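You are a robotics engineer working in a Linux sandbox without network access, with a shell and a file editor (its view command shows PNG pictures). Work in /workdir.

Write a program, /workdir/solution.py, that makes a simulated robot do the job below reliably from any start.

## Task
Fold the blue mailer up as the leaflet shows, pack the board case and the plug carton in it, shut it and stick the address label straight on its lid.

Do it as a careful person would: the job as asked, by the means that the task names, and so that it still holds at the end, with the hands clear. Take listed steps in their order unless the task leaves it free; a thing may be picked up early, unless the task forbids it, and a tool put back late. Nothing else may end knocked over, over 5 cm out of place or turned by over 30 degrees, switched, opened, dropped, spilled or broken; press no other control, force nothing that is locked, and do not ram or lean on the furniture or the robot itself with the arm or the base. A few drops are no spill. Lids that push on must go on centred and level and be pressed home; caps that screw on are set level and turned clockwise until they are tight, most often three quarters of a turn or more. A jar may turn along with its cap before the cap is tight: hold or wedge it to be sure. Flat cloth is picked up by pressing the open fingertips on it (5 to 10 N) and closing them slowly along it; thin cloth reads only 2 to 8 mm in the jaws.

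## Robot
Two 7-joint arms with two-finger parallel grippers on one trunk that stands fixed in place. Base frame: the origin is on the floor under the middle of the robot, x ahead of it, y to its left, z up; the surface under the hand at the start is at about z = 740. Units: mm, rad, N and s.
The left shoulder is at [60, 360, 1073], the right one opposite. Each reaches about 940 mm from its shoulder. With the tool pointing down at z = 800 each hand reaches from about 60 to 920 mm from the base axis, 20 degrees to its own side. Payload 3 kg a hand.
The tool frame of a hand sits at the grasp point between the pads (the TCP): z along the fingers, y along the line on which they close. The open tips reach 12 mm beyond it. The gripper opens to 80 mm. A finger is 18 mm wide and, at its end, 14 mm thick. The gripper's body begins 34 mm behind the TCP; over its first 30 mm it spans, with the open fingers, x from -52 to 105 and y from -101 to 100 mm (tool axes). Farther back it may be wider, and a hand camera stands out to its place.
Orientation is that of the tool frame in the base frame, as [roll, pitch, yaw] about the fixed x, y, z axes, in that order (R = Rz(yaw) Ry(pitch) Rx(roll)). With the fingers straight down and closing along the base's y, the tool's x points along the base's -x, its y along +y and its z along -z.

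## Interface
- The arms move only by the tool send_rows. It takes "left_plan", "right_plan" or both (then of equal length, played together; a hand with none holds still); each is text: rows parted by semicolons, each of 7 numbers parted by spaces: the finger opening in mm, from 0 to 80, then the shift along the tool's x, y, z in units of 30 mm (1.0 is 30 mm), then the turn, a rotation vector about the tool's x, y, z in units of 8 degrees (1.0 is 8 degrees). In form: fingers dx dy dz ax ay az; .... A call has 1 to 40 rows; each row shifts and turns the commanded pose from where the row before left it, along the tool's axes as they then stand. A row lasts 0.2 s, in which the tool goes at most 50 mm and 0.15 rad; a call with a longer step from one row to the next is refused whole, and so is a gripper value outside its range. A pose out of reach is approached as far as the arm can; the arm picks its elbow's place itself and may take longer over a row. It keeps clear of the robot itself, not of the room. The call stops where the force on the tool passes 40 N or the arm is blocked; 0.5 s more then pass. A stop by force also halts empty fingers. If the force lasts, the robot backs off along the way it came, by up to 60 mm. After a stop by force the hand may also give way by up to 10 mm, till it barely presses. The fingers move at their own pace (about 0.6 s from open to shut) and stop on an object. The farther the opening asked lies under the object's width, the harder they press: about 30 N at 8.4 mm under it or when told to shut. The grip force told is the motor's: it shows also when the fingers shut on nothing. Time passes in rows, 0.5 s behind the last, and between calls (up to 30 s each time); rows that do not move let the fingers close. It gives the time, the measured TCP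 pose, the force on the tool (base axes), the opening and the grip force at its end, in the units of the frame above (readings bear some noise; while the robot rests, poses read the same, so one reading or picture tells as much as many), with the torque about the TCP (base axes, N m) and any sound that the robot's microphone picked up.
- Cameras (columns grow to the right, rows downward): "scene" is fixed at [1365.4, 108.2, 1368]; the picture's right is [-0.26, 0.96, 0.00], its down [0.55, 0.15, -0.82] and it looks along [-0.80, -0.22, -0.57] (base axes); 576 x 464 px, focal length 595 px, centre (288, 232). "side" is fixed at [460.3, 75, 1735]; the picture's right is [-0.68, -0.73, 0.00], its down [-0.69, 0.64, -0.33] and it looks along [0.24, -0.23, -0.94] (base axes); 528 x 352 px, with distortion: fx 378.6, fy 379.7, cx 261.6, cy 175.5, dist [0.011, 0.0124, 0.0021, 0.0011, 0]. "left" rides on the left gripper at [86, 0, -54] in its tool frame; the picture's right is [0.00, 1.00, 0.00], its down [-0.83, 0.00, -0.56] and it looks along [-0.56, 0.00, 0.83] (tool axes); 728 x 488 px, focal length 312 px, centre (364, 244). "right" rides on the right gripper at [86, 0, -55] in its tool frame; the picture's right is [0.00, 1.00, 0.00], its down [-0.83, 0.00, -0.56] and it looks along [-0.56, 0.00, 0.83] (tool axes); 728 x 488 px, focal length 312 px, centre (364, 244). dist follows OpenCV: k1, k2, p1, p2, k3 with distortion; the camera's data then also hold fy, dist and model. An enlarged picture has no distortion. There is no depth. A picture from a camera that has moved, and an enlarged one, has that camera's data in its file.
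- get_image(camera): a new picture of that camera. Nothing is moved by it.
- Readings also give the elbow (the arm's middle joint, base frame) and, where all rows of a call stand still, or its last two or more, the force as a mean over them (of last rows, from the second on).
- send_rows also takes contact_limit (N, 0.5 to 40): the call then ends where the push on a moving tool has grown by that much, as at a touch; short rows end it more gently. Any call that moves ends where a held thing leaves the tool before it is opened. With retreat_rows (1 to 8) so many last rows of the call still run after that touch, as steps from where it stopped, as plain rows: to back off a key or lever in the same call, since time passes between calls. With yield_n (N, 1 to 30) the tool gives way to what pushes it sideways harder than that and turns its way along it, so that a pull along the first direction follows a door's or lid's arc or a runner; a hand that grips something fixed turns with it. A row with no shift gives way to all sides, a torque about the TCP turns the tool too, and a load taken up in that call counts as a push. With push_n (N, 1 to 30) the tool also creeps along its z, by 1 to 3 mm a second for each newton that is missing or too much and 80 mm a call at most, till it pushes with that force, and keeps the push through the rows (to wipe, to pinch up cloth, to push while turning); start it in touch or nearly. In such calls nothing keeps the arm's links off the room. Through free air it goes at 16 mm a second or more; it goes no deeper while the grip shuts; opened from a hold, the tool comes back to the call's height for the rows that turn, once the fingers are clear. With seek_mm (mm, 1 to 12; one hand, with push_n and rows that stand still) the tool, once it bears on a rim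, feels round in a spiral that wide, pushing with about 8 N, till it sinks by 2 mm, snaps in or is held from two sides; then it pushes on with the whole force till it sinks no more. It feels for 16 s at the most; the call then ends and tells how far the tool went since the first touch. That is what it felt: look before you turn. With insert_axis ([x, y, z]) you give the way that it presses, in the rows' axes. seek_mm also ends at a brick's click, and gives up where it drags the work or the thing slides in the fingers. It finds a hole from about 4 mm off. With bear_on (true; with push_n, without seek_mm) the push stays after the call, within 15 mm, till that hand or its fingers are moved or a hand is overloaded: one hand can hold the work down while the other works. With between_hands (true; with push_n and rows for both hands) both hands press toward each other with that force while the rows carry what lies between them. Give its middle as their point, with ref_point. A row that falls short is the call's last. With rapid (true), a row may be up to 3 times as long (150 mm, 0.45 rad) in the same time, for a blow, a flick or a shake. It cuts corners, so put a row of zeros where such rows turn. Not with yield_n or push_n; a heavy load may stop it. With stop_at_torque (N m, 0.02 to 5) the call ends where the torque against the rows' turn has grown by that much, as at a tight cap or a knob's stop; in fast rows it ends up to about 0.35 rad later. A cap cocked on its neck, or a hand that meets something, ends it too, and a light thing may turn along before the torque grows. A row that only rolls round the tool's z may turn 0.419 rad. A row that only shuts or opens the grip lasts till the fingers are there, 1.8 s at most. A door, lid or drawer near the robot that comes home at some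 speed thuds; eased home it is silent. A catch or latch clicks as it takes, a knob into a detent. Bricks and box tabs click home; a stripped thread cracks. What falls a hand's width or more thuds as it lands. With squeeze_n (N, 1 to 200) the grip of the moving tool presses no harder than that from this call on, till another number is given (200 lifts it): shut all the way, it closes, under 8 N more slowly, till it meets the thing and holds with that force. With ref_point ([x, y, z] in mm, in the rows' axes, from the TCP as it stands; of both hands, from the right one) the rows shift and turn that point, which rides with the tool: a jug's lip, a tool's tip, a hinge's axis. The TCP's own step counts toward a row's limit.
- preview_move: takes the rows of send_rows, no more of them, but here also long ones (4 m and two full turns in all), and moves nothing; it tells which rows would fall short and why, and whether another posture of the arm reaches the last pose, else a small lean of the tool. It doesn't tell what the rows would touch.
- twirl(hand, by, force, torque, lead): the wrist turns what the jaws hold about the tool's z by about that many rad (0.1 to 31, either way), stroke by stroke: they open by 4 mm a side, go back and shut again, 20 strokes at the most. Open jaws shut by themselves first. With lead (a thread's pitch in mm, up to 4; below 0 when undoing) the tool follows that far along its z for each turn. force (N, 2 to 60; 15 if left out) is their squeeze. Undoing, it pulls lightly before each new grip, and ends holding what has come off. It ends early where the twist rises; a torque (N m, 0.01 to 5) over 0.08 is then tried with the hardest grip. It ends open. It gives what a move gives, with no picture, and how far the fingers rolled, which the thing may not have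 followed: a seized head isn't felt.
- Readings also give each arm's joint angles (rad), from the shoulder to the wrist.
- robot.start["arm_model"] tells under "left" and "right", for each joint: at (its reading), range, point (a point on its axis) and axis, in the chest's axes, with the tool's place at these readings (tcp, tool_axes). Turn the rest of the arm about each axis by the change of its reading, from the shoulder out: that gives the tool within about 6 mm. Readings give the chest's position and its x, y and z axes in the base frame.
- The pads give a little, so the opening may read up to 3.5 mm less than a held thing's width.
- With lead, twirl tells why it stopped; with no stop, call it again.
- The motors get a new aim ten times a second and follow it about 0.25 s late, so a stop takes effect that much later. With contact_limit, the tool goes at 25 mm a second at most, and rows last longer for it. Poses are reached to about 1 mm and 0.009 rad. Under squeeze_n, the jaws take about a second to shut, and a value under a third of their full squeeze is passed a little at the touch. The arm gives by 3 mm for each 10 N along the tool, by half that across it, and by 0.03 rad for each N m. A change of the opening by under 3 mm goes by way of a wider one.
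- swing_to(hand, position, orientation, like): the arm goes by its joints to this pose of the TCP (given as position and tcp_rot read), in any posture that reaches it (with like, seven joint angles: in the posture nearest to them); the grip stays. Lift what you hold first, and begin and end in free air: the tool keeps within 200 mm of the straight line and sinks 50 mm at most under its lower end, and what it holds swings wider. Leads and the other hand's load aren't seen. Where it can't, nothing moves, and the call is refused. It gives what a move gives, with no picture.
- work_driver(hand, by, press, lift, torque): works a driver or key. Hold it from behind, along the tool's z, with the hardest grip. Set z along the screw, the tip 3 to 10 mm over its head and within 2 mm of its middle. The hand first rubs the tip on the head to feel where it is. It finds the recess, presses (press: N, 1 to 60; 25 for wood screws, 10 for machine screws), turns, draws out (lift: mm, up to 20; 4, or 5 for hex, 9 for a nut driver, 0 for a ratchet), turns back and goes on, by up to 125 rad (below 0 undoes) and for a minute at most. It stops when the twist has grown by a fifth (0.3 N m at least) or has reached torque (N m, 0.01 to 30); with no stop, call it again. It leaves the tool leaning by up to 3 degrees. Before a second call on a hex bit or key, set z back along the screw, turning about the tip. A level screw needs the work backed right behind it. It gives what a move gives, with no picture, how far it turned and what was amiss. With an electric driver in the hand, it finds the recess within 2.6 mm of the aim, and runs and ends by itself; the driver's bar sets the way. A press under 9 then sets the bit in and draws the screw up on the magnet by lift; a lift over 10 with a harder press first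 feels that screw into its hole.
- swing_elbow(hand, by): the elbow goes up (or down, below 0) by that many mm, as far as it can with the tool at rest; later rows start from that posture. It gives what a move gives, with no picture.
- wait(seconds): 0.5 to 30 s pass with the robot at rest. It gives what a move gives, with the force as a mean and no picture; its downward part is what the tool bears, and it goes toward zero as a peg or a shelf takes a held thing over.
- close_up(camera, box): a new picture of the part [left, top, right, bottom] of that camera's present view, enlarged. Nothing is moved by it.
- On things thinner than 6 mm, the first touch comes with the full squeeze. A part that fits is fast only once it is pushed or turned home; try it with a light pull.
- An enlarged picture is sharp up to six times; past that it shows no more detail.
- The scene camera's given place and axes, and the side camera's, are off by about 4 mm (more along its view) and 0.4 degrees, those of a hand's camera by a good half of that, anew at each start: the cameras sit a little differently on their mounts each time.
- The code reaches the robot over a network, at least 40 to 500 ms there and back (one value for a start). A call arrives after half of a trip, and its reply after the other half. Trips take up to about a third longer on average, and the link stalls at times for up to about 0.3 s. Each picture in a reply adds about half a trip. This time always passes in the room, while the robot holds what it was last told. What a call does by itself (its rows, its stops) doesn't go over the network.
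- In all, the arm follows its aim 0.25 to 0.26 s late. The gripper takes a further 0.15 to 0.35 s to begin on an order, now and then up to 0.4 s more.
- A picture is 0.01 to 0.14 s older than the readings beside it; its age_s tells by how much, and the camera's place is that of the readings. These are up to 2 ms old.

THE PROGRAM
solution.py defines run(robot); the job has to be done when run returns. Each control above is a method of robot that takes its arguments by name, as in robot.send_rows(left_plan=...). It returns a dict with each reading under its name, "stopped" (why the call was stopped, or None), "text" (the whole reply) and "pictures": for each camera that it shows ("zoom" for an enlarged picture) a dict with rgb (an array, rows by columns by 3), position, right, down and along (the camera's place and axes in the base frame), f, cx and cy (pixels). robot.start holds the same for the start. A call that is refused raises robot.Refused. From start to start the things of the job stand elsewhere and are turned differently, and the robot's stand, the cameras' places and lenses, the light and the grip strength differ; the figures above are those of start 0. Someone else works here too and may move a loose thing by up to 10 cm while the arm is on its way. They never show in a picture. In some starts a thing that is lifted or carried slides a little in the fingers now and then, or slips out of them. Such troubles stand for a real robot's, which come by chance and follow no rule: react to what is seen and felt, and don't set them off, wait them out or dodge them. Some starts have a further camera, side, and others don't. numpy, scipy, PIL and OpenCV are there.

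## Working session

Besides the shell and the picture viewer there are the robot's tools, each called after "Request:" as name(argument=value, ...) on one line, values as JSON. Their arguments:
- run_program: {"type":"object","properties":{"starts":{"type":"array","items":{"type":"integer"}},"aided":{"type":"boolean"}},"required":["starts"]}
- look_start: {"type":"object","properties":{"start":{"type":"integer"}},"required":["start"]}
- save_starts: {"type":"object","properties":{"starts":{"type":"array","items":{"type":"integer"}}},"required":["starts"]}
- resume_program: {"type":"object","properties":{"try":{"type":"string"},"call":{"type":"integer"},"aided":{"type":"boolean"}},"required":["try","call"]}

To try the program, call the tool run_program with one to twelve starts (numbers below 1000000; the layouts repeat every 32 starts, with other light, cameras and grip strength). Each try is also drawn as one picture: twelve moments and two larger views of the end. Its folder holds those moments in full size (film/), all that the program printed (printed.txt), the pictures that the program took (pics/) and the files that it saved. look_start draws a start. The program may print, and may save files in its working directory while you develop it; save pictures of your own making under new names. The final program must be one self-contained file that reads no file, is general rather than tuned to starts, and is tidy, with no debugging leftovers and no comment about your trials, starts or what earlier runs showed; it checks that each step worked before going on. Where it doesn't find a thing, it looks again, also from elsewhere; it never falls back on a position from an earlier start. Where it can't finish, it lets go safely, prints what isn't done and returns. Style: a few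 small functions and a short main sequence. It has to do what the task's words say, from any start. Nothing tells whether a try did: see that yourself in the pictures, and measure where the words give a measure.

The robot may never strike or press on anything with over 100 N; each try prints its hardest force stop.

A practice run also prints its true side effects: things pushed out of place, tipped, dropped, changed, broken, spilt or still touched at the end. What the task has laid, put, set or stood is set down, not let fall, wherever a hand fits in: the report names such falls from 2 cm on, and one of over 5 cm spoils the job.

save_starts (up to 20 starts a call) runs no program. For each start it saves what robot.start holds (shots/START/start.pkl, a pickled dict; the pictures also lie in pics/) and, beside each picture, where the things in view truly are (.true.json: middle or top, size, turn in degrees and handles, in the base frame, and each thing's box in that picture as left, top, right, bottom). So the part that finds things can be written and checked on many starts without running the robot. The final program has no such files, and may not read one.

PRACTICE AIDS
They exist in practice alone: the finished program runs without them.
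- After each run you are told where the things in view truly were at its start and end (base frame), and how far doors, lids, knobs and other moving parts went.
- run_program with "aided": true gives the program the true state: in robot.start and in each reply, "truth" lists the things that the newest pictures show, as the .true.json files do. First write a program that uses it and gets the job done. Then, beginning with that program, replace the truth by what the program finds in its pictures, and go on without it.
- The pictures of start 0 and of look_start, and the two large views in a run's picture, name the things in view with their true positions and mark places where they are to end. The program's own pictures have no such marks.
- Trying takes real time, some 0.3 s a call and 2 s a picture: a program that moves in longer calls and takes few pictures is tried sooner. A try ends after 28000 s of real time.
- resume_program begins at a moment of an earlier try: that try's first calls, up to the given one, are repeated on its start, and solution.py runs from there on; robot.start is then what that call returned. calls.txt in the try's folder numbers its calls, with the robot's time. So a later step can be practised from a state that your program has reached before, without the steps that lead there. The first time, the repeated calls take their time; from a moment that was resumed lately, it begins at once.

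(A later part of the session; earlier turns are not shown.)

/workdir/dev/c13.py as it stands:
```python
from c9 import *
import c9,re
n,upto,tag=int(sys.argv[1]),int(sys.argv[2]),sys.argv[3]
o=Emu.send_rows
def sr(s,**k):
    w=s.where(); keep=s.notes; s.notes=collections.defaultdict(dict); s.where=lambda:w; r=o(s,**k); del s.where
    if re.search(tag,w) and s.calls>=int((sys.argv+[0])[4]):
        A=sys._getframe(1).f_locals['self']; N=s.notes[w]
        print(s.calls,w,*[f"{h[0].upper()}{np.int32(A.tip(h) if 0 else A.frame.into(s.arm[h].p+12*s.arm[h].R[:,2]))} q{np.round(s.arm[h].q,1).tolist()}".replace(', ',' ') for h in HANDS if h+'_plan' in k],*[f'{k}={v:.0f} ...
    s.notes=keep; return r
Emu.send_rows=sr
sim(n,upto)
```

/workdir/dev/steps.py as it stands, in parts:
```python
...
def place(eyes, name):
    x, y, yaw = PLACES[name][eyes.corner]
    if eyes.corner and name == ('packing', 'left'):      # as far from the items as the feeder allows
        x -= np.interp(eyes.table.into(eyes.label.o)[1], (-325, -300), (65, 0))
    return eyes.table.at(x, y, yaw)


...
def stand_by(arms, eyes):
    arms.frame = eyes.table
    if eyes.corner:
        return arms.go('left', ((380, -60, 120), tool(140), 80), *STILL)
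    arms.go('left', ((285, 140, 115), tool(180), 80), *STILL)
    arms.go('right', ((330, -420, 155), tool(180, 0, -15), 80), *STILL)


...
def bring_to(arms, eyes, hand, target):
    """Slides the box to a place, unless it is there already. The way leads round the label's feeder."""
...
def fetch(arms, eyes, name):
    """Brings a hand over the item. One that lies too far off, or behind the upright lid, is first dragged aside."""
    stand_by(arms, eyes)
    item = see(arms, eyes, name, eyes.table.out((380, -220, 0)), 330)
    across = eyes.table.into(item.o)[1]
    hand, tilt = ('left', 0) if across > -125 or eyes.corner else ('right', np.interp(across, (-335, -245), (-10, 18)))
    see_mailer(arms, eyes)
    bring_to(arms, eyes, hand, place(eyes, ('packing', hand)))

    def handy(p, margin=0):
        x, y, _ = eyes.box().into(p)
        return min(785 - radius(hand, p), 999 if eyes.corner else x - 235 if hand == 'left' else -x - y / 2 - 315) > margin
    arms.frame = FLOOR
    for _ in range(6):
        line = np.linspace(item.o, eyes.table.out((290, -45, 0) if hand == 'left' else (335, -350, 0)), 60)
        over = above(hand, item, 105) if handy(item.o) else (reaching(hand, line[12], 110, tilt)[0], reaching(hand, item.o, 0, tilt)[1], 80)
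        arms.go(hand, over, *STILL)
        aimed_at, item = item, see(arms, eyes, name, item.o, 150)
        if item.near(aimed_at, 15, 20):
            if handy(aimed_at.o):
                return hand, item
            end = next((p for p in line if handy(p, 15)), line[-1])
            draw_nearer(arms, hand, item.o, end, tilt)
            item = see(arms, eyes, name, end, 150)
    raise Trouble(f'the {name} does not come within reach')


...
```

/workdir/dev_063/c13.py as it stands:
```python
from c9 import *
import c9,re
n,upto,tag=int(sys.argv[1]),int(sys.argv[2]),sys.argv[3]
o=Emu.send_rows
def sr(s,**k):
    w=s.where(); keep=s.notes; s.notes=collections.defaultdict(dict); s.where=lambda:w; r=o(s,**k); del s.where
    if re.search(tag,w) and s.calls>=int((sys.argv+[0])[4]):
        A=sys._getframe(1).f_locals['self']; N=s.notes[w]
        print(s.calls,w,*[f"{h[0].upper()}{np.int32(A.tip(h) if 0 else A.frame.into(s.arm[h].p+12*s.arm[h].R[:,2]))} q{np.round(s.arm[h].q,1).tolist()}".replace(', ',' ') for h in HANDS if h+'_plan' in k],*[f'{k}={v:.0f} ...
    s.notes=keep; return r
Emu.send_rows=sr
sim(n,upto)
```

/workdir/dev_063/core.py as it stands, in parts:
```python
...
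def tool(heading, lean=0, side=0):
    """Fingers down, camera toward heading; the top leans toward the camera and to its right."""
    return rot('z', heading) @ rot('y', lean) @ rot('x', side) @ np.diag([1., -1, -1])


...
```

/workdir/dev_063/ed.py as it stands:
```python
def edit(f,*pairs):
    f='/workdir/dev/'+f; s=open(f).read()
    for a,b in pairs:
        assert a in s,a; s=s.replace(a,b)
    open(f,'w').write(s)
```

```bash
cd /workdir/dev; cat > /tmp/e1.py <<'E'
from ed import edit
edit('steps.py',("((380, -60, 120), tool(140), 80)","((400, -30, 130), tool(140), 80)"),
("""    bring_to(arms, eyes, hand, place(eyes, ('packing', hand)))
""","""    bring_to(arms, eyes, hand, place(eyes, ('packing', hand)))
    if eyes.corner:
        stand_by(arms, eyes)
"""))
E
PYTHONPATH=$PYTHONPATH:. python3 /tmp/e1.py; export OMP_NUM_THREADS=1 OPENBLAS_NUM_THREADS=1; python3 c13.py 18 13 'stick|peel|press_lid|lay_' 300 | grep -v "^ " | cut -c1-150 | head -18; Q=1 ../lc 50 470 500 170 | grep -E "stick|peel" | head
```

```text
313 press_lid<shut_lid R[230 -19 149] q[0.3 0.8 0.4 1.5 0.5 0.7 -1.6]
314 press_lid<shut_lid L[ 0 26 99] q[-0.0 0.2 0.0 2.5 -0.0 0.4 0.2]
315 press_lid<shut_lid L[ 0 34 80] q[-0.0 0.3 0.0 2.5 -0.0 0.3 0.2]
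316 press_lid<shut_lid L[ 0 34 67] q[-0.0 0.3 0.0 2.5 -0.0 0.3 0.2]
317 press_lid<shut_lid L[ 0 34 61] q[-0.0 0.3 0.0 2.5 -0.0 0.3 0.2]
318 press_lid<shut_lid L[ 0 34 58] q[-0.0 0.3 0.0 2.5 -0.0 0.3 0.2]
319 press_lid<shut_lid L[ 0 34 57] q[-0.0 0.3 0.0 2.5 -0.0 0.3 0.2]
320 press_lid<shut_lid L[ 0 34 55] q[-0.0 0.3 -0.0 2.5 -0.0 0.2 0.2]
321 press_lid<shut_lid L[-200   39  149] q[-0.3 0.1 -0.1 2.5 0.0 0.6 -1.3]
322 stick_label<sim R[  0  51 164] q[1.7 0.8 -0.6 1.6 -0.4 1.3 0.6] arms=15(shoulder/wrist)
323 peel_label<peel R[ 0 55 80] q[1.6 0.9 -0.5 1.5 -0.4 1.2 0.7] arms=25(shoulder/wrist)
325 peel_label<peel R[ 0 30 76] q[1.5 0.9 -0.4 1.6 -0.5 1.2 0.7]
326 peel_label<peel R[ 0 29 83] q[1.5 0.8 -0.4 1.6 -0.5 1.2 0.7]
327 peel_label<peel R[  0  15 164] q[1.5 0.7 -0.4 1.6 -0.6 1.3 0.7]
328 lay_label<stick_label R[-19   7 150] q[1.2 1.1 -0.3 1.0 -0.7 0.6 -0.1]
329 lay_label<stick_label R[-19   7 110] q[1.2 1.2 -0.3 0.9 -0.7 0.6 -0.1]
330 lay_label<stick_label R[-19  26  73] q[1.2 1.2 -0.3 1.0 -0.8 0.6 0.0]
331 lay_label<stick_label L[-11 -25  74] q[-0.4 0.7 0.2 1.8 0.3 1.3 -2.6] arms=37(cam/palm)
STEP 12 stick_label() call 474 t1143 
#475 stick_label t1152 R[0 51 166] g80 f[0 0 0] 
#479 peel_label t1158 R[1 57 80] g26 f[1 -0 0] 
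#480 peel_label t1160 R[-0 30 76] g26 f[0 -1 -0] 
#481 peel_label t1163 R[-0 28 86] g0 f[-6 -3 8] L[430,138,824]/43/0 
#482 peel_label t1167 R[-0 16 163] g0 f[0 -0 -0] L[432,136,881]/43/45 
```

```bash
cd /workdir; W=700 dev/em 27 14 | sed 's/fold_front[^=]*=[^ ]* //g; s/table=1(..palm#2.)//' | grep -o "pack.*" | cut -c1-300; rm -rf dev_064; cp -r dev dev_064; ./mk dbg
```

```text
pack54 fetch: card=13(l.wrist#174) pack54 draw_nearer: card=3(l.fore#176) shut_lid crease_flap: arms=17(wrist/wrist#272) shut_lid tuck_flap: arms=30(wrist/wrist#284)
```

Request:
run_program(starts=[78,82,91,72,45,49,51,52,53,54,55,58], aided=true)

```text
start 78: the program ran to its end; ended at 1241 s after 590 calls; force stops 1, the hardest at 41 N; side effects: none; picture: runs/064_start78/film.png
truly, at the start (base frame, mm): blue mailer middle [583.0, 178.0, 741.0], turned -141.0 degrees; board case middle [877.0, 153.0, 748.0], turned 104.0 degrees; blue mailer inside top [586.0, 175.0, 743.0], turned -141.0 degrees; plug carton middle [848.0, 287.0, 748.0], turned -32.0 degrees; address label middle [550.0, -103.0, 815.0], turned -145.0 degrees; label feeder middle [574.0, -136.0, 777.0], turned -145.0 degrees; blue mailer front wall middle [529.0, 244.0, 741.0], turned to 0.0 degrees (shut 90.0, open 0.0); blue mailer right back ear middle [548.0, 40.0, 741.0], turned to 0.0 degrees (shut 90.0, open 0.0); blue mailer right front ear middle [440.0, 171.0, 741.0], turned to -0.0 degrees (shut 90.0, open 0.0); blue mailer right inner wall middle [438.0, 59.0, 741.0], turned to 0.0 degrees (shut 90.0, open 0.0); blue mailer right lid wing middle [612.0, -20.0, 741.0], turned to 0.0 degrees (shut 90.0, open 0.0); blue mailer right wall top middle [463.0, 79.0, 741.0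], turned to 0.0 degrees (shut 90.0, open 0.0); blue mailer right outer wall middle [488.0, 100.0, 741.0], turned to -0.0 degrees (shut 90.0, open 0.0); blue mailer left front ear middle [618.0, 316.0, 741.0], turned to -0.0 degrees (shut 90.0, open 0.0); blue mailer left outer wall middle [678.0, 256.0, 741.0], turned to -0.0 degrees (shut 90.0, open 0.0); blue mailer back wall middle [638.0, 111.0, 741.0], turned to -0.0 degrees (shut 90.0, open 0.0)
truly, at the end (base frame, mm): blue mailer middle [655.0, 178.0, 741.0], turned -81.0 degrees; board case middle [663.0, 149.0, 751.0], turned -170.0 degrees; blue mailer inside top [659.0, 179.0, 743.0], turned -81.0 degrees; plug carton middle [649.0, 216.0, 751.0], turned 10.0 degrees; address label middle [665.0, 158.0, 800.0], turned -81.0 degrees; blue mailer left wall top middle [640.0, 267.0, 801.0], turned to 88.9 degrees (shut 90.0, open 0.0); blue mailer left outer wall middle [640.0, 270.0, 771.0], turned to 89.5 degrees (shut 90.0, open 0.0); blue mailer left front ear middle [610.0, 262.0, 769.0], turned to 89.5 degrees (shut 90.0, open 0.0); blue mailer left inner wall middle [641.0, 263.0, 772.0], turned to 90.4 degrees (shut 90.0, open 0.0); blue mailer left lid wing middle [650.0, 256.0, 777.0], turned to 102.8 degrees (shut 90.0, open 0.0); blue mailer left back ear middle [674.0, 273.0, 772.0], turned to 89.4 degrees (shut 90.0, open 0.0); blue mailer right wall top middle [669.0, 89.0, 801.0], turned to 89.6 degrees (shut 90.0, open 0.0); blue mailer right outer wall middle [670.0, 86.0, 771.0], turned to 89.5 degrees (shut 90.0, open 0.0); blue mailer right back ear middle [704.0, 95.0, 772.0], turned to 89.5 degrees (shut 90.0, open 0.0); blue mailer right inner wall middle [669.0, 93.0, 772.0],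 turned to 89.7 degrees (shut 90.0, open 0.0); blue mailer right lid wing middle [675.0, 103.0, 777.0], turned to 102.8 degrees (shut 90.0, open 0.0)
truly, parts that move: blue mailer front wall turns from 90 (shut) to 0 (open) degrees: 0 at the start, 0 to 145 on the way, 91 at the end; blue mailer right back ear turns from 90 (shut) to 0 (open) degrees: 0 at the start, -50.2 to 154.4 on the way, 89.5 at the end; blue mailer right front ear turns from 90 (shut) to 0 (open) degrees: -0 at the start, -24.3 to 158.8 on the way, 89.5 at the end; blue mailer right inner wall turns from 90 (shut) to 0 (open) degrees: 0 at the start, 0 to 103.4 on the way, 89.7 at the end; blue mailer right lid wing turns from 90 (shut) to 0 (open) degrees: 0 at the start, -0.4 to 172 on the way, 102.8 at the end; blue mailer right wall top turns from 90 (shut) to 0 (open) degrees: 0 at the start, 0 to 99.1 on the way, 89.6 at the end; blue mailer right outer wall turns from 90 (shut) to 0 (open) degrees: -0 at the start, -0 to 90.4 on the way, 89.5 at the end; blue mailer left front ear turns from 90 (shut) to 0 (open) degrees: -0 at the start, -24.3 to 146.3 on the way, 89.5 at the end
Trouble in packing the board case: the board case has slipped out of the fingers
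Trouble in packing the board case: the board case has slipped out of the fingers
The mailer is packed, shut and labelled.

start 82: the program ran to its end; ended at 1193 s after 512 calls; force stops 0; side effects: none; picture: runs/064_start82/film.png
truly, at the start (base frame, mm): blue mailer middle [505.0, 377.0, 741.0], turned -130.0 degrees; board case middle [769.0, 508.0, 748.0], turned 48.0 degrees; blue mailer inside top [508.0, 375.0, 743.0], turned -130.0 degrees; plug carton middle [644.0, 632.0, 748.0], turned 134.0 degrees; address label middle [428.0, 140.0, 815.0], turned -137.0 degrees; blue mailer front wall middle [439.0, 432.0, 741.0], turned to 0.0 degrees (shut 90.0, open 0.0); label feeder middle [457.0, 110.0, 777.0], turned -137.0 degrees; blue mailer right front ear middle [366.0, 344.0, 741.0], turned to -0.0 degrees (shut 90.0, open 0.0); blue mailer left front ear middle [514.0, 519.0, 741.0], turned to -0.0 degrees (shut 90.0, open 0.0); blue mailer right outer wall middle [425.0, 283.0, 741.0], turned to -0.0 degrees (shut 90.0, open 0.0); blue mailer right wall top middle [404.0, 258.0, 741.0], turned to 0.0 degrees (shut 90.0, open 0.0); blue mailer left outer wall middle [584.0, 471.0, 741.0], turned to -0.0 degrees (shut 90.0, open 0.0); blue mailer right inner wall middle [383.0, 233.0, 741.0], turned to 0.0 degrees (shut 90.0, open 0.0); blue mailer left wall top middle [605.0, 496.0, 741.0], turned to 0.0 degrees (shut 90.0, open 0.0); blue mailer back wall middle [570.0, 322.0, 741.0], turned to -0.0 degrees (shut 90.0, open 0.0); blue mailer right lid wing middle [569.0, 187.0, 741.0], turned to 0.0 degrees (shut 90.0, open 0.0)
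truly, at the end (base frame, mm): blue mailer middle [576.0, 384.0, 741.0], turned -81.0 degrees; board case middle [585.0, 347.0, 751.0], turned 8.0 degrees; blue mailer inside top [580.0, 385.0, 743.0], turned -81.0 degrees; plug carton middle [574.0, 420.0, 751.0], turned -172.0 degrees; address label middle [582.0, 363.0, 800.0], turned -81.0 degrees; blue mailer left wall top middle [562.0, 473.0, 801.0], turned to 85.9 degrees (shut 90.0, open 0.0); blue mailer left outer wall middle [562.0, 476.0, 771.0], turned to 89.5 degrees (shut 90.0, open 0.0); blue mailer left front ear middle [532.0, 468.0, 769.0], turned to 89.5 degrees (shut 90.0, open 0.0); blue mailer left inner wall middle [563.0, 469.0, 772.0], turned to 93.4 degrees (shut 90.0, open 0.0); blue mailer left lid wing middle [572.0, 461.0, 777.0], turned to 102.8 degrees (shut 90.0, open 0.0); blue mailer left back ear middle [596.0, 478.0, 772.0], turned to 89.5 degrees (shut 90.0, open 0.0); blue mailer right wall top middle [589.0, 295.0, 800.0], turned to 92.1 degrees (shut 90.0, open 0.0); blue mailer right outer wall middle [590.0, 291.0, 771.0], turned to 89.5 degrees (shut 90.0, open 0.0); blue mailer right back ear middle [623.0, 300.0, 772.0], turned to 89.4 degrees (shut 90.0, open 0.0); blue mailer right inner wall middle [589.0, 298.0, 771.0], turned to 87.2 degrees (shut 90.0, open 0.0); blue mailer right lid wing middle [595.0, 309.0, 777.0], turned to 102.9 degrees (shut 90.0, open 0.0)
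truly, parts that move: blue mailer front wall turns from 90 (shut) to 0 (open) degrees: 0 at the start, 0 to 142.6 on the way, 91 at the end; blue mailer right front ear turns from 90 (shut) to 0 (open) degrees: -0 at the start, -17.7 to 159.6 on the way, 89.5 at the end; blue mailer left front ear turns from 90 (shut) to 0 (open) degrees: -0 at the start, -17.7 to 143.1 on the way, 89.5 at the end; blue mailer right outer wall turns from 90 (shut) to 0 (open) degrees: -0 at the start, -0 to 90.5 on the way, 89.5 at the end; blue mailer right wall top turns from 90 (shut) to 0 (open) degrees: 0 at the start, 0 to 98.9 on the way, 92.1 at the end; blue mailer left outer wall turns from 90 (shut) to 0 (open) degrees: -0 at the start, -0.6 to 90.4 on the way, 89.5 at the end; blue mailer right inner wall turns from 90 (shut) to 0 (open) degrees: 0 at the start, 0 to 113.4 on the way, 87.2 at the end; blue mailer left wall top turns from 90 (shut) to 0 (open) degrees: 0 at the start, -0.3 to 98.4 on the way, 85.9 at the end
The mailer is packed, shut and labelled.

start 91: the program ran to its end; ended at 1128 s after 519 calls; force stops 1, the hardest at 45 N; side effects: none; picture: runs/064_start91/film.png
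truly, at the start (base frame, mm): blue mailer middle [508.0, 351.0, 741.0], turned -118.0 degrees; board case middle [835.0, 338.0, 748.0], turned -101.0 degrees; blue mailer inside top [511.0, 349.0, 743.0], turned -118.0 degrees; plug carton middle [660.0, 599.0, 748.0], turned -92.0 degrees; address label middle [490.0, 87.0, 815.0], turned -112.0 degrees; blue mailer front wall middle [432.0, 391.0, 741.0], turned to 0.0 degrees (shut 90.0, open 0.0); blue mailer left front ear middle [487.0, 492.0, 741.0], turned to -0.0 degrees (shut 90.0, open 0.0); blue mailer right front ear middle [379.0, 289.0, 741.0], turned to -0.0 degrees (shut 90.0, open 0.0); blue mailer left outer wall middle [565.0, 460.0, 741.0], turned to -0.0 degrees (shut 90.0, open 0.0); label feeder middle [528.0, 72.0, 777.0], turned -112.0 degrees; blue mailer left wall top middle [581.0, 489.0, 741.0], turned to 0.0 degrees (shut 90.0, open 0.0); blue mailer left inner wall middle [596.0, 517.0, 741.0], turned to 0.0 degrees (shut 90.0, open 0.0); blue mailer right outer wall middle [450.0, 242.0, 741.0], turned to -0.0 degrees (shut 90.0, open 0.0); blue mailer back wall middle [584.0, 311.0, 741.0], turned to -0.0 degrees (shut 90.0, open 0.0); blue mailer right wall top middle [435.0, 213.0, 741.0], turned to 0.0 degrees (shut 90.0, open 0.0); blue mailer left back ear middle [636.0, 413.0, 741.0], turned to 0.0 degrees (shut 90.0, open 0.0)
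truly, at the end (base frame, mm): blue mailer middle [612.0, 346.0, 741.0], turned -80.0 degrees; board case middle [620.0, 316.0, 751.0], turned -169.0 degrees; blue mailer inside top [616.0, 347.0, 743.0], turned -80.0 degrees; plug carton middle [607.0, 383.0, 751.0], turned -170.0 degrees; address label middle [623.0, 327.0, 800.0], turned -80.0 degrees; blue mailer left wall top middle [596.0, 435.0, 801.0], turned to 84.9 degrees (shut 90.0, open 0.0); blue mailer left outer wall middle [595.0, 438.0, 771.0], turned to 89.5 degrees (shut 90.0, open 0.0); blue mailer left inner wall middle [597.0, 431.0, 772.0], turned to 94.3 degrees (shut 90.0, open 0.0); blue mailer left front ear middle [565.0, 430.0, 769.0], turned to 89.5 degrees (shut 90.0, open 0.0); blue mailer left lid wing middle [606.0, 424.0, 777.0], turned to 102.8 degrees (shut 90.0, open 0.0); blue mailer left back ear middle [630.0, 441.0, 772.0], turned to 89.4 degrees (shut 90.0, open 0.0); blue mailer right wall top middle [628.0, 258.0, 801.0], turned to 87.9 degrees (shut 90.0, open 0.0); label feeder middle [528.0, 72.0, 777.0], turned -112.0 degrees; blue mailer right outer wall middle [629.0, 254.0, 771.0], turned to 89.5 degrees (shut 90.0, open 0.0); blue mailer right back ear middle [662.0, 264.0, 772.0], turned to 89.4 degrees (shut 90.0, open 0.0); blue mailer right inner wall middle [627.0, 261.0, 772.0], turned to 91.4 degrees (shut 90.0, open 0.0)
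truly, parts that move: blue mailer front wall turns from 90 (shut) to 0 (open) degrees: 0 at the start, 0 to 150.2 on the way, 91.2 at the end; blue mailer left front ear turns from 90 (shut) to 0 (open) degrees: -0 at the start, -42 to 146.4 on the way, 89.5 at the end; blue mailer right front ear turns from 90 (shut) to 0 (open) degrees: -0 at the start, -42 to 157 on the way, 89.5 at the end; blue mailer left outer wall turns from 90 (shut) to 0 (open) degrees: -0 at the start, -1.4 to 90.4 on the way, 89.5 at the end; blue mailer left wall top turns from 90 (shut) to 0 (open) degrees: 0 at the start, -0.3 to 98.5 on the way, 84.9 at the end; blue mailer left inner wall turns from 90 (shut) to 0 (open) degrees: 0 at the start, -0.1 to 113.2 on the way, 94.3 at the end; blue mailer right outer wall turns from 90 (shut) to 0 (open) degrees: -0 at the start, -0 to 90.4 on the way, 89.5 at the end; blue mailer back wall turns from 90 (shut) to 0 (open) degrees: -0 at the start, -0 to 155.5 on the way, 83.9 at the end
Trouble in raising the front wall: the front wall has sprung back
The mailer is packed, shut and labelled.

start 72: the program ran to its end; ended at 1322 s after 596 calls; force stops 1, the hardest at 40 N; side effects: none; picture: runs/064_start72/film.png
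truly, at the start (base frame, mm): blue mailer middle [619.0, 4.0, 741.0], turned -178.0 degrees; board case middle [810.0, -221.0, 748.0], turned -125.0 degrees; blue mailer inside top [619.0, 0.0, 743.0], turned -178.0 degrees; plug carton middle [832.0, -107.0, 748.0], turned -48.0 degrees; address label middle [362.0, -171.0, 815.0], turned -166.0 degrees; label feeder middle [372.0, -211.0, 777.0], turned -166.0 degrees; blue mailer front wall middle [616.0, 90.0, 741.0], turned to 0.0 degrees (shut 90.0, open 0.0); blue mailer left front ear middle [731.0, 92.0, 741.0], turned to -0.0 degrees (shut 90.0, open 0.0); leaflet middle [645.0, -433.0, 873.0], turned 180.0 degrees; blue mailer right lid wing middle [521.0, -171.0, 741.0], turned to 0.0 degrees (shut 90.0, open 0.0); blue mailer right front ear middle [501.0, 85.0, 741.0], turned to -0.0 degrees (shut 90.0, open 0.0); blue mailer left outer wall middle [742.0, 8.0, 741.0], turned to -0.0 degrees (shut 90.0, open 0.0); blue mailer tuck flap middle [627.0, -247.0, 741.0], turned to -0.0 degrees (shut 90.0, open 0.0); blue mailer left wall top middle [775.0, 9.0, 741.0], turned to 0.0 degrees (shut 90.0, open 0.0); blue mailer right outer wall middle [496.0, 0.0, 741.0], turned to -0.0 degrees (shut 90.0, open 0.0); blue mailer right back ear middle [507.0, -84.0, 741.0], turned to 0.0 degrees (shut 90.0, open 0.0)
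truly, at the end (base frame, mm): blue mailer middle [567.0, 3.0, 741.0], turned -89.0 degrees; board case middle [568.0, -28.0, 751.0], turned -179.0 degrees; blue mailer inside top [571.0, 3.0, 743.0], turned -89.0 degrees; plug carton middle [567.0, 40.0, 751.0], turned 1.0 degrees; address label middle [572.0, -20.0, 800.0], turned -89.0 degrees; blue mailer left wall top middle [565.0, 93.0, 801.0], turned to 88.9 degrees (shut 90.0, open 0.0); blue mailer left outer wall middle [565.0, 97.0, 771.0], turned to 89.5 degrees (shut 90.0, open 0.0); blue mailer left front ear middle [534.0, 92.0, 769.0], turned to 89.5 degrees (shut 90.0, open 0.0); blue mailer left inner wall middle [565.0, 89.0, 772.0], turned to 90.4 degrees (shut 90.0, open 0.0); blue mailer left lid wing middle [573.0, 80.0, 777.0], turned to 103.0 degrees (shut 90.0, open 0.0); blue mailer left back ear middle [599.0, 94.0, 772.0], turned to 89.4 degrees (shut 90.0, open 0.0); blue mailer right wall top middle [569.0, -87.0, 801.0], turned to 90.4 degrees (shut 90.0, open 0.0); blue mailer right outer wall middle [569.0, -90.0, 771.0], turned to 89.5 degrees (shut 90.0, open 0.0); blue mailer right back ear middle [603.0, -86.0, 772.0], turned to 89.4 degrees (shut 90.0, open 0.0); blue mailer right inner wall middle [569.0, -83.0, 771.0], turned to 88.9 degrees (shut 90.0, open 0.0); blue mailer right lid wing middle [576.0, -74.0, 777.0], turned to 102.7 degrees (shut 90.0, open 0.0)
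truly, parts that move: blue mailer front wall turns from 90 (shut) to 0 (open) degrees: 0 at the start, -0.1 to 145.4 on the way, 90.9 at the end; blue mailer left front ear turns from 90 (shut) to 0 (open) degrees: -0 at the start, -25.2 to 157.2 on the way, 89.5 at the end; blue mailer right lid wing turns from 90 (shut) to 0 (open) degrees: 0 at the start, -1.9 to 172 on the way, 102.7 at the end; blue mailer right front ear turns from 90 (shut) to 0 (open) degrees: -0 at the start, -25.2 to 159.9 on the way, 89.5 at the end; blue mailer left outer wall turns from 90 (shut) to 0 (open) degrees: -0 at the start, -0.1 to 90.5 on the way, 89.5 at the end; blue mailer tuck flap turns from 90 (shut) to 0 (open) degrees: -0 at the start, -0 to 108.5 on the way, 80.5 at the end; blue mailer left wall top turns from 90 (shut) to 0 (open) degrees: 0 at the start, 0 to 98.2 on the way, 88.9 at the end; blue mailer right outer wall turns from 90 (shut) to 0 (open) degrees: -0 at the start, -0.5 to 90.5 on the way, 89.5 at the end
Trouble in packing the board case: the board case has slipped out of the fingers
Trouble in shutting the lid: the flap does not go behind the front wall
The mailer is packed, shut and labelled.

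start 45: the program ran to its end; ended at 1083 s after 508 calls; force stops 0; side effects: none; picture: runs/064_start45/film.png
truly, at the start (base frame, mm): blue mailer middle [622.0, 22.0, 741.0], turned 166.0 degrees; board case middle [819.0, -235.0, 748.0], turned 3.0 degrees; blue mailer inside top [621.0, 19.0, 743.0], turned 166.0 degrees; plug carton middle [829.0, 75.0, 748.0], turned -66.0 degrees; address label middle [359.0, -194.0, 815.0], turned -172.0 degrees; blue mailer right front ear middle [531.0, 133.0, 741.0], turned to -0.0 degrees (shut 90.0, open 0.0); blue mailer right wall top middle [470.0, 60.0, 741.0], turned to 0.0 degrees (shut 90.0, open 0.0); blue mailer right inner wall middle [439.0, 68.0, 741.0], turned to 0.0 degrees (shut 90.0, open 0.0); blue mailer right outer wall middle [502.0, 52.0, 741.0], turned to -0.0 degrees (shut 90.0, open 0.0); blue mailer front wall middle [642.0, 106.0, 741.0], turned to 0.0 degrees (shut 90.0, open 0.0); leaflet middle [675.0, -425.0, 873.0], turned -179.0 degrees; label feeder middle [365.0, -235.0, 777.0], turned -172.0 degrees; blue mailer tuck flap middle [560.0, -221.0, 741.0], turned to -0.0 degrees (shut 90.0, open 0.0); blue mailer right back ear middle [490.0, -32.0, 741.0], turned to 0.0 degrees (shut 90.0, open 0.0); blue mailer lid middle [580.0, -143.0, 741.0], turned to -0.0 degrees (shut 90.0, open 0.0); blue mailer back wall middle [601.0, -61.0, 741.0], turned to -0.0 degrees (shut 90.0, open 0.0)
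truly, at the end (base frame, mm): blue mailer middle [562.0, 3.0, 741.0], turned -89.0 degrees; board case middle [566.0, -34.0, 751.0], turned 2.0 degrees; blue mailer inside top [566.0, 3.0, 743.0], turned -89.0 degrees; plug carton middle [565.0, 41.0, 751.0], turned 1.0 degrees; address label middle [567.0, -19.0, 800.0], turned -89.0 degrees; blue mailer left wall top middle [561.0, 93.0, 801.0], turned to 87.2 degrees (shut 90.0, open 0.0); blue mailer left outer wall middle [561.0, 96.0, 771.0], turned to 89.5 degrees (shut 90.0, open 0.0); blue mailer left front ear middle [530.0, 92.0, 769.0], turned to 89.5 degrees (shut 90.0, open 0.0); blue mailer left inner wall middle [561.0, 89.0, 772.0], turned to 92.1 degrees (shut 90.0, open 0.0); blue mailer left lid wing middle [569.0, 80.0, 777.0], turned to 102.8 degrees (shut 90.0, open 0.0); blue mailer left back ear middle [596.0, 93.0, 772.0], turned to 89.4 degrees (shut 90.0, open 0.0); blue mailer right wall top middle [563.0, -88.0, 800.0], turned to 91.1 degrees (shut 90.0, open 0.0); blue mailer right outer wall middle [563.0, -91.0, 771.0], turned to 89.5 degrees (shut 90.0, open 0.0); blue mailer right back ear middle [598.0, -87.0, 772.0], turned to 89.4 degrees (shut 90.0, open 0.0); blue mailer right inner wall middle [563.0, -84.0, 771.0], turned to 88.2 degrees (shut 90.0, open 0.0); blue mailer right lid wing middle [571.0, -74.0, 777.0], turned to 102.8 degrees (shut 90.0, open 0.0)
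truly, parts that move: blue mailer right front ear turns from 90 (shut) to 0 (open) degrees: -0 at the start, -23 to 162.7 on the way, 89.5 at the end; blue mailer right wall top turns from 90 (shut) to 0 (open) degrees: 0 at the start, -0.4 to 98.6 on the way, 91.1 at the end; blue mailer right inner wall turns from 90 (shut) to 0 (open) degrees: 0 at the start, 0 to 110.4 on the way, 88.2 at the end; blue mailer right outer wall turns from 90 (shut) to 0 (open) degrees: -0 at the start, -0.2 to 90.5 on the way, 89.5 at the end; blue mailer front wall turns from 90 (shut) to 0 (open) degrees: 0 at the start, 0 to 144.6 on the way, 91 at the end; blue mailer tuck flap turns from 90 (shut) to 0 (open) degrees: -0 at the start, -0 to 115.7 on the way, 80.7 at the end; blue mailer right back ear turns from 90 (shut) to 0 (open) degrees: 0 at the start, -73.6 to 151.2 on the way, 89.4 at the end; blue mailer lid turns from 90 (shut) to 0 (open) degrees: -0 at the start, -4.9 to 98.2 on the way, 98.1 at the end
The mailer is packed, shut and labelled.

start 49: the program ran to its end; ended at 1154 s after 565 calls; force stops 0; side effects: none; picture: runs/064_start49/film.png
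truly, at the start (base frame, mm): blue mailer middle [594.0, -97.0, 741.0], turned 173.0 degrees; board case middle [840.0, -249.0, 748.0], turned -167.0 degrees; blue mailer inside top [593.0, -101.0, 743.0], turned 173.0 degrees; plug carton middle [802.0, 9.0, 748.0], turned 141.0 degrees; address label middle [349.0, -205.0, 815.0], turned -176.0 degrees; blue mailer right front ear middle [490.0, 1.0, 741.0], turned to -0.0 degrees (shut 90.0, open 0.0); blue mailer front wall middle [604.0, -12.0, 741.0], turned to 0.0 degrees (shut 90.0, open 0.0); blue mailer right outer wall middle [472.0, -82.0, 741.0], turned to -0.0 degrees (shut 90.0, open 0.0); blue mailer right wall top middle [439.0, -78.0, 741.0], turned to 0.0 degrees (shut 90.0, open 0.0); label feeder middle [352.0, -246.0, 777.0], turned -176.0 degrees; blue mailer right inner wall middle [407.0, -74.0, 741.0], turned to 0.0 degrees (shut 90.0, open 0.0); blue mailer right lid wing middle [470.0, -255.0, 741.0], turned to 0.0 degrees (shut 90.0, open 0.0); leaflet middle [628.0, -480.0, 873.0], turned -179.0 degrees; blue mailer tuck flap middle [563.0, -347.0, 741.0], turned to -0.0 degrees (shut 90.0, open 0.0); blue mailer lid middle [573.0, -267.0, 741.0], turned to -0.0 degrees (shut 90.0, open 0.0); blue mailer right back ear middle [470.0, -167.0, 741.0], turned to 0.0 degrees (shut 90.0, open 0.0)
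truly, at the end (base frame, mm): blue mailer middle [555.0, -52.0, 741.0], turned -89.0 degrees; board case middle [557.0, -87.0, 751.0], turned -178.0 degrees; blue mailer inside top [559.0, -52.0, 743.0], turned -89.0 degrees; plug carton middle [557.0, -14.0, 751.0], turned -179.0 degrees; address label middle [554.0, -74.0, 799.0], turned -90.0 degrees; blue mailer left wall top middle [554.0, 39.0, 801.0], turned to 86.9 degrees (shut 90.0, open 0.0); blue mailer left outer wall middle [554.0, 42.0, 771.0], turned to 89.5 degrees (shut 90.0, open 0.0); blue mailer left front ear middle [522.0, 38.0, 770.0], turned to 89.5 degrees (shut 90.0, open 0.0); blue mailer left inner wall middle [554.0, 35.0, 772.0], turned to 92.4 degrees (shut 90.0, open 0.0); blue mailer left lid wing middle [562.0, 26.0, 777.0], turned to 102.7 degrees (shut 90.0, open 0.0); blue mailer left back ear middle [588.0, 39.0, 772.0], turned to 89.4 degrees (shut 90.0, open 0.0); blue mailer right wall top middle [555.0, -142.0, 801.0], turned to 89.3 degrees (shut 90.0, open 0.0); blue mailer right outer wall middle [555.0, -145.0, 771.0], turned to 89.5 degrees (shut 90.0, open 0.0); blue mailer right back ear middle [590.0, -142.0, 772.0], turned to 89.4 degrees (shut 90.0, open 0.0); blue mailer right inner wall middle [555.0, -138.0, 772.0], turned to 90.0 degrees (shut 90.0, open 0.0); blue mailer right lid wing middle [563.0, -129.0, 777.0], turned to 102.7 degrees (shut 90.0, open 0.0)
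truly, parts that move: blue mailer right front ear turns from 90 (shut) to 0 (open) degrees: -0 at the start, -17.3 to 164.6 on the way, 89.5 at the end; blue mailer front wall turns from 90 (shut) to 0 (open) degrees: 0 at the start, -0.1 to 142.5 on the way, 90.3 at the end; blue mailer right outer wall turns from 90 (shut) to 0 (open) degrees: -0 at the start, -0.5 to 90.4 on the way, 89.5 at the end; blue mailer right wall top turns from 90 (shut) to 0 (open) degrees: 0 at the start, -0.5 to 98.5 on the way, 89.3 at the end; blue mailer right inner wall turns from 90 (shut) to 0 (open) degrees: 0 at the start, 0 to 110.9 on the way, 90 at the end; blue mailer right lid wing turns from 90 (shut) to 0 (open) degrees: 0 at the start, -1.9 to 172 on the way, 102.7 at the end; blue mailer tuck flap turns from 90 (shut) to 0 (open) degrees: -0 at the start, -0 to 115.5 on the way, 80.3 at the end; blue mailer lid turns from 90 (shut) to 0 (open) degrees: -0 at the start, -5.6 to 98.5 on the way, 98.4 at the end
Trouble in shutting the lid: the flap does not go behind the front wall
The mailer is packed, shut and labelled.

start 51: the program ran to its end; ended at 1114 s after 496 calls; force stops 0; side effects: none; picture: runs/064_start51/film.png
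truly, at the start (base frame, mm): blue mailer middle [605.0, 19.0, 741.0], turned 169.0 degrees; board case middle [850.0, -150.0, 748.0], turned 172.0 degrees; blue mailer inside top [605.0, 15.0, 743.0], turned 169.0 degrees; plug carton middle [836.0, 79.0, 748.0], turned -172.0 degrees; address label middle [371.0, -195.0, 815.0], turned -170.0 degrees; blue mailer tuck flap middle [557.0, -228.0, 741.0], turned to -0.0 degrees (shut 90.0, open 0.0); leaflet middle [645.0, -433.0, 873.0], turned 180.0 degrees; label feeder middle [378.0, -235.0, 777.0], turned -170.0 degrees; blue mailer lid middle [572.0, -149.0, 741.0], turned to -0.0 degrees (shut 90.0, open 0.0); blue mailer right lid wing middle [471.0, -129.0, 741.0], turned to 0.0 degrees (shut 90.0, open 0.0); blue mailer left lid wing middle [674.0, -169.0, 741.0], turned to 0.0 degrees (shut 90.0, open 0.0); blue mailer right front ear middle [509.0, 124.0, 741.0], turned to -0.0 degrees (shut 90.0, open 0.0); blue mailer front wall middle [622.0, 103.0, 741.0], turned to 0.0 degrees (shut 90.0, open 0.0); blue mailer back wall middle [589.0, -66.0, 741.0], turned to -0.0 degrees (shut 90.0, open 0.0); blue mailer right back ear middle [476.0, -42.0, 741.0], turned to 0.0 degrees (shut 90.0, open 0.0); blue mailer right outer wall middle [485.0, 42.0, 741.0], turned to -0.0 degrees (shut 90.0, open 0.0)
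truly, at the end (base frame, mm): blue mailer middle [574.0, 3.0, 741.0], turned -88.0 degrees; board case middle [576.0, -31.0, 751.0], turned -178.0 degrees; blue mailer inside top [578.0, 3.0, 743.0], turned -88.0 degrees; plug carton middle [576.0, 41.0, 751.0], turned -178.0 degrees; address label middle [577.0, -20.0, 800.0], turned -87.0 degrees; blue mailer left wall top middle [572.0, 93.0, 801.0], turned to 88.1 degrees (shut 90.0, open 0.0); blue mailer left outer wall middle [572.0, 96.0, 771.0], turned to 89.5 degrees (shut 90.0, open 0.0); blue mailer left front ear middle [541.0, 92.0, 769.0], turned to 89.5 degrees (shut 90.0, open 0.0); blue mailer left inner wall middle [572.0, 89.0, 772.0], turned to 91.2 degrees (shut 90.0, open 0.0); blue mailer left lid wing middle [579.0, 80.0, 777.0], turned to 102.9 degrees (shut 90.0, open 0.0); blue mailer left back ear middle [606.0, 94.0, 772.0], turned to 89.4 degrees (shut 90.0, open 0.0); blue mailer right wall top middle [577.0, -87.0, 800.0], turned to 92.2 degrees (shut 90.0, open 0.0); blue mailer right outer wall middle [577.0, -91.0, 771.0], turned to 89.5 degrees (shut 90.0, open 0.0); blue mailer right back ear middle [611.0, -86.0, 772.0], turned to 89.5 degrees (shut 90.0, open 0.0); blue mailer right inner wall middle [577.0, -84.0, 771.0], turned to 87.1 degrees (shut 90.0, open 0.0); blue mailer right lid wing middle [583.0, -74.0, 777.0], turned to 102.9 degrees (shut 90.0, open 0.0)
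truly, parts that move: blue mailer tuck flap turns from 90 (shut) to 0 (open) degrees: -0 at the start, -0 to 115.7 on the way, 81 at the end; blue mailer lid turns from 90 (shut) to 0 (open) degrees: -0 at the start, -5.2 to 97.8 on the way, 97.8 at the end; blue mailer right lid wing turns from 90 (shut) to 0 (open) degrees: 0 at the start, -1.7 to 172 on the way, 102.9 at the end; blue mailer left lid wing turns from 90 (shut) to 0 (open) degrees: 0 at the start, 0 to 172 on the way, 102.9 at the end; blue mailer right front ear turns from 90 (shut) to 0 (open) degrees: -0 at the start, -24.8 to 165 on the way, 89.5 at the end; blue mailer front wall turns from 90 (shut) to 0 (open) degrees: 0 at the start, -0.1 to 145.2 on the way, 91.1 at the end; blue mailer back wall turns from 90 (shut) to 0 (open) degrees: -0 at the start, -0 to 160.7 on the way, 84.6 at the end; blue mailer right back ear turns from 90 (shut) to 0 (open) degrees: 0 at the start, -73.3 to 149.1 on the way, 89.5 at the end
The mailer is packed, shut and labelled.

start 52: the program ran to its end; ended at 184 s after 88 calls; force stops 0; side effects: none; picture: runs/064_start52/film.png
truly, at the start (base frame, mm): blue mailer middle [628.0, -55.0, 741.0], turned 164.0 degrees; board case middle [831.0, -194.0, 748.0], turned -179.0 degrees; blue mailer inside top [627.0, -59.0, 743.0], turned 164.0 degrees; plug carton middle [820.0, 49.0, 748.0], turned 156.0 degrees; address label middle [389.0, -162.0, 815.0], turned 158.0 degrees; label feeder middle [373.0, -200.0, 777.0], turned 158.0 degrees; blue mailer right lid wing middle [481.0, -191.0, 741.0], turned to 0.0 degrees (shut 90.0, open 0.0); blue mailer tuck flap middle [558.0, -296.0, 741.0], turned to -0.0 degrees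 (shut 90.0, open 0.0); blue mailer lid middle [581.0, -219.0, 741.0], turned to -0.0 degrees (shut 90.0, open 0.0); leaflet middle [658.0, -434.0, 873.0], turned -180.0 degrees; blue mailer right back ear middle [494.0, -105.0, 741.0], turned to 0.0 degrees (shut 90.0, open 0.0); blue mailer right front ear middle [541.0, 58.0, 741.0], turned to -0.0 degrees (shut 90.0, open 0.0); blue mailer back wall middle [604.0, -138.0, 741.0], turned to -0.0 degrees (shut 90.0, open 0.0); blue mailer front wall middle [652.0, 27.0, 741.0], turned to 0.0 degrees (shut 90.0, open 0.0); blue mailer left lid wing middle [680.0, -248.0, 741.0], turned to 0.0 degrees (shut 90.0, open 0.0); blue mailer right outer wall middle [510.0, -21.0, 741.0], turned to -0.0 degrees (shut 90.0, open 0.0)
truly, at the end (base frame, mm): blue mailer middle [628.0, -58.0, 749.0], turned 163.0 degrees; board case middle [831.0, -197.0, 748.0], turned -178.0 degrees; blue mailer inside top [627.0, -62.0, 750.0], turned 163.0 degrees; plug carton middle [820.0, 49.0, 748.0], turned 156.0 degrees; address label middle [389.0, -162.0, 815.0], turned 158.0 degrees; blue mailer back wall middle [603.0, -140.0, 742.0], turned to 9.3 degrees (shut 90.0, open 0.0); blue mailer front wall middle [644.0, -6.0, 786.0], turned to 85.4 degrees (shut 90.0, open 0.0); blue mailer left front ear middle [755.0, -37.0, 785.0], turned to -7.8 degrees (shut 90.0, open 0.0); blue mailer lid middle [578.0, -221.0, 743.0], turned to -2.0 degrees (shut 90.0, open 0.0); blue mailer right back ear middle [494.0, -105.0, 742.0], turned to 0.1 degrees (shut 90.0, open 0.0); blue mailer right lid wing middle [479.0, -191.0, 743.0], turned to 0.1 degrees (shut 90.0, open 0.0); blue mailer left back ear middle [713.0, -172.0, 742.0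], turned to 0.1 degrees (shut 90.0, open 0.0); blue mailer left lid wing middle [677.0, -252.0, 743.0], turned to 0.0 degrees (shut 90.0, open 0.0); blue mailer right outer wall middle [510.0, -22.0, 749.0], turned to 0.1 degrees (shut 90.0, open 0.0); blue mailer tuck flap middle [555.0, -298.0, 742.0], turned to -0.1 degrees (shut 90.0, open 0.0); blue mailer left outer wall middle [746.0, -94.0, 750.0], turned to 0.4 degrees (shut 90.0, open 0.0)
truly, parts that move: blue mailer right lid wing turns from 90 (shut) to 0 (open) degrees: 0 at the start, 0 to 0.1 on the way, 0.1 at the end; blue mailer tuck flap turns from 90 (shut) to 0 (open) degrees: -0 at the start, -0.1 to -0 on the way, -0.1 at the end; blue mailer lid turns from 90 (shut) to 0 (open) degrees: -0 at the start, -2.5 to 0.4 on the way, -2 at the end; blue mailer right back ear turns from 90 (shut) to 0 (open) degrees: 0 at the start, 0 to 0.1 on the way, 0.1 at the end; blue mailer right front ear turns from 90 (shut) to 0 (open) degrees: -0 at the start, -19.6 to -0 on the way, -7.8 at the end; blue mailer back wall turns from 90 (shut) to 0 (open) degrees: -0 at the start, -0 to 82.6 on the way, 9.3 at the end; blue mailer front wall turns from 90 (shut) to 0 (open) degrees: 0 at the start, 0 to 143.3 on the way, 85.4 at the end; blue mailer left lid wing turns from 90 (shut) to 0 (open) degrees: 0 at the start, 0 to 0 on the way, 0 at the end
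Trouble in raising the front wall: the front wall has sprung back
Trouble in raising the front wall: the mailer is not to be seen
Trouble in raising the front wall: the mailer is not to be seen
Not done: raising the front wall, raising the back wall, turning the first ears in, rolling the first side wall, turning the other ears in, rolling the other side wall, turning the box round, packing the board case, packing the plug carton, turning the wings in, shutting the lid, sticking the label on

start 53: the program ran to its end; ended at 1126 s after 497 calls; force stops 0; side effects: none; picture: runs/064_start53/film.png
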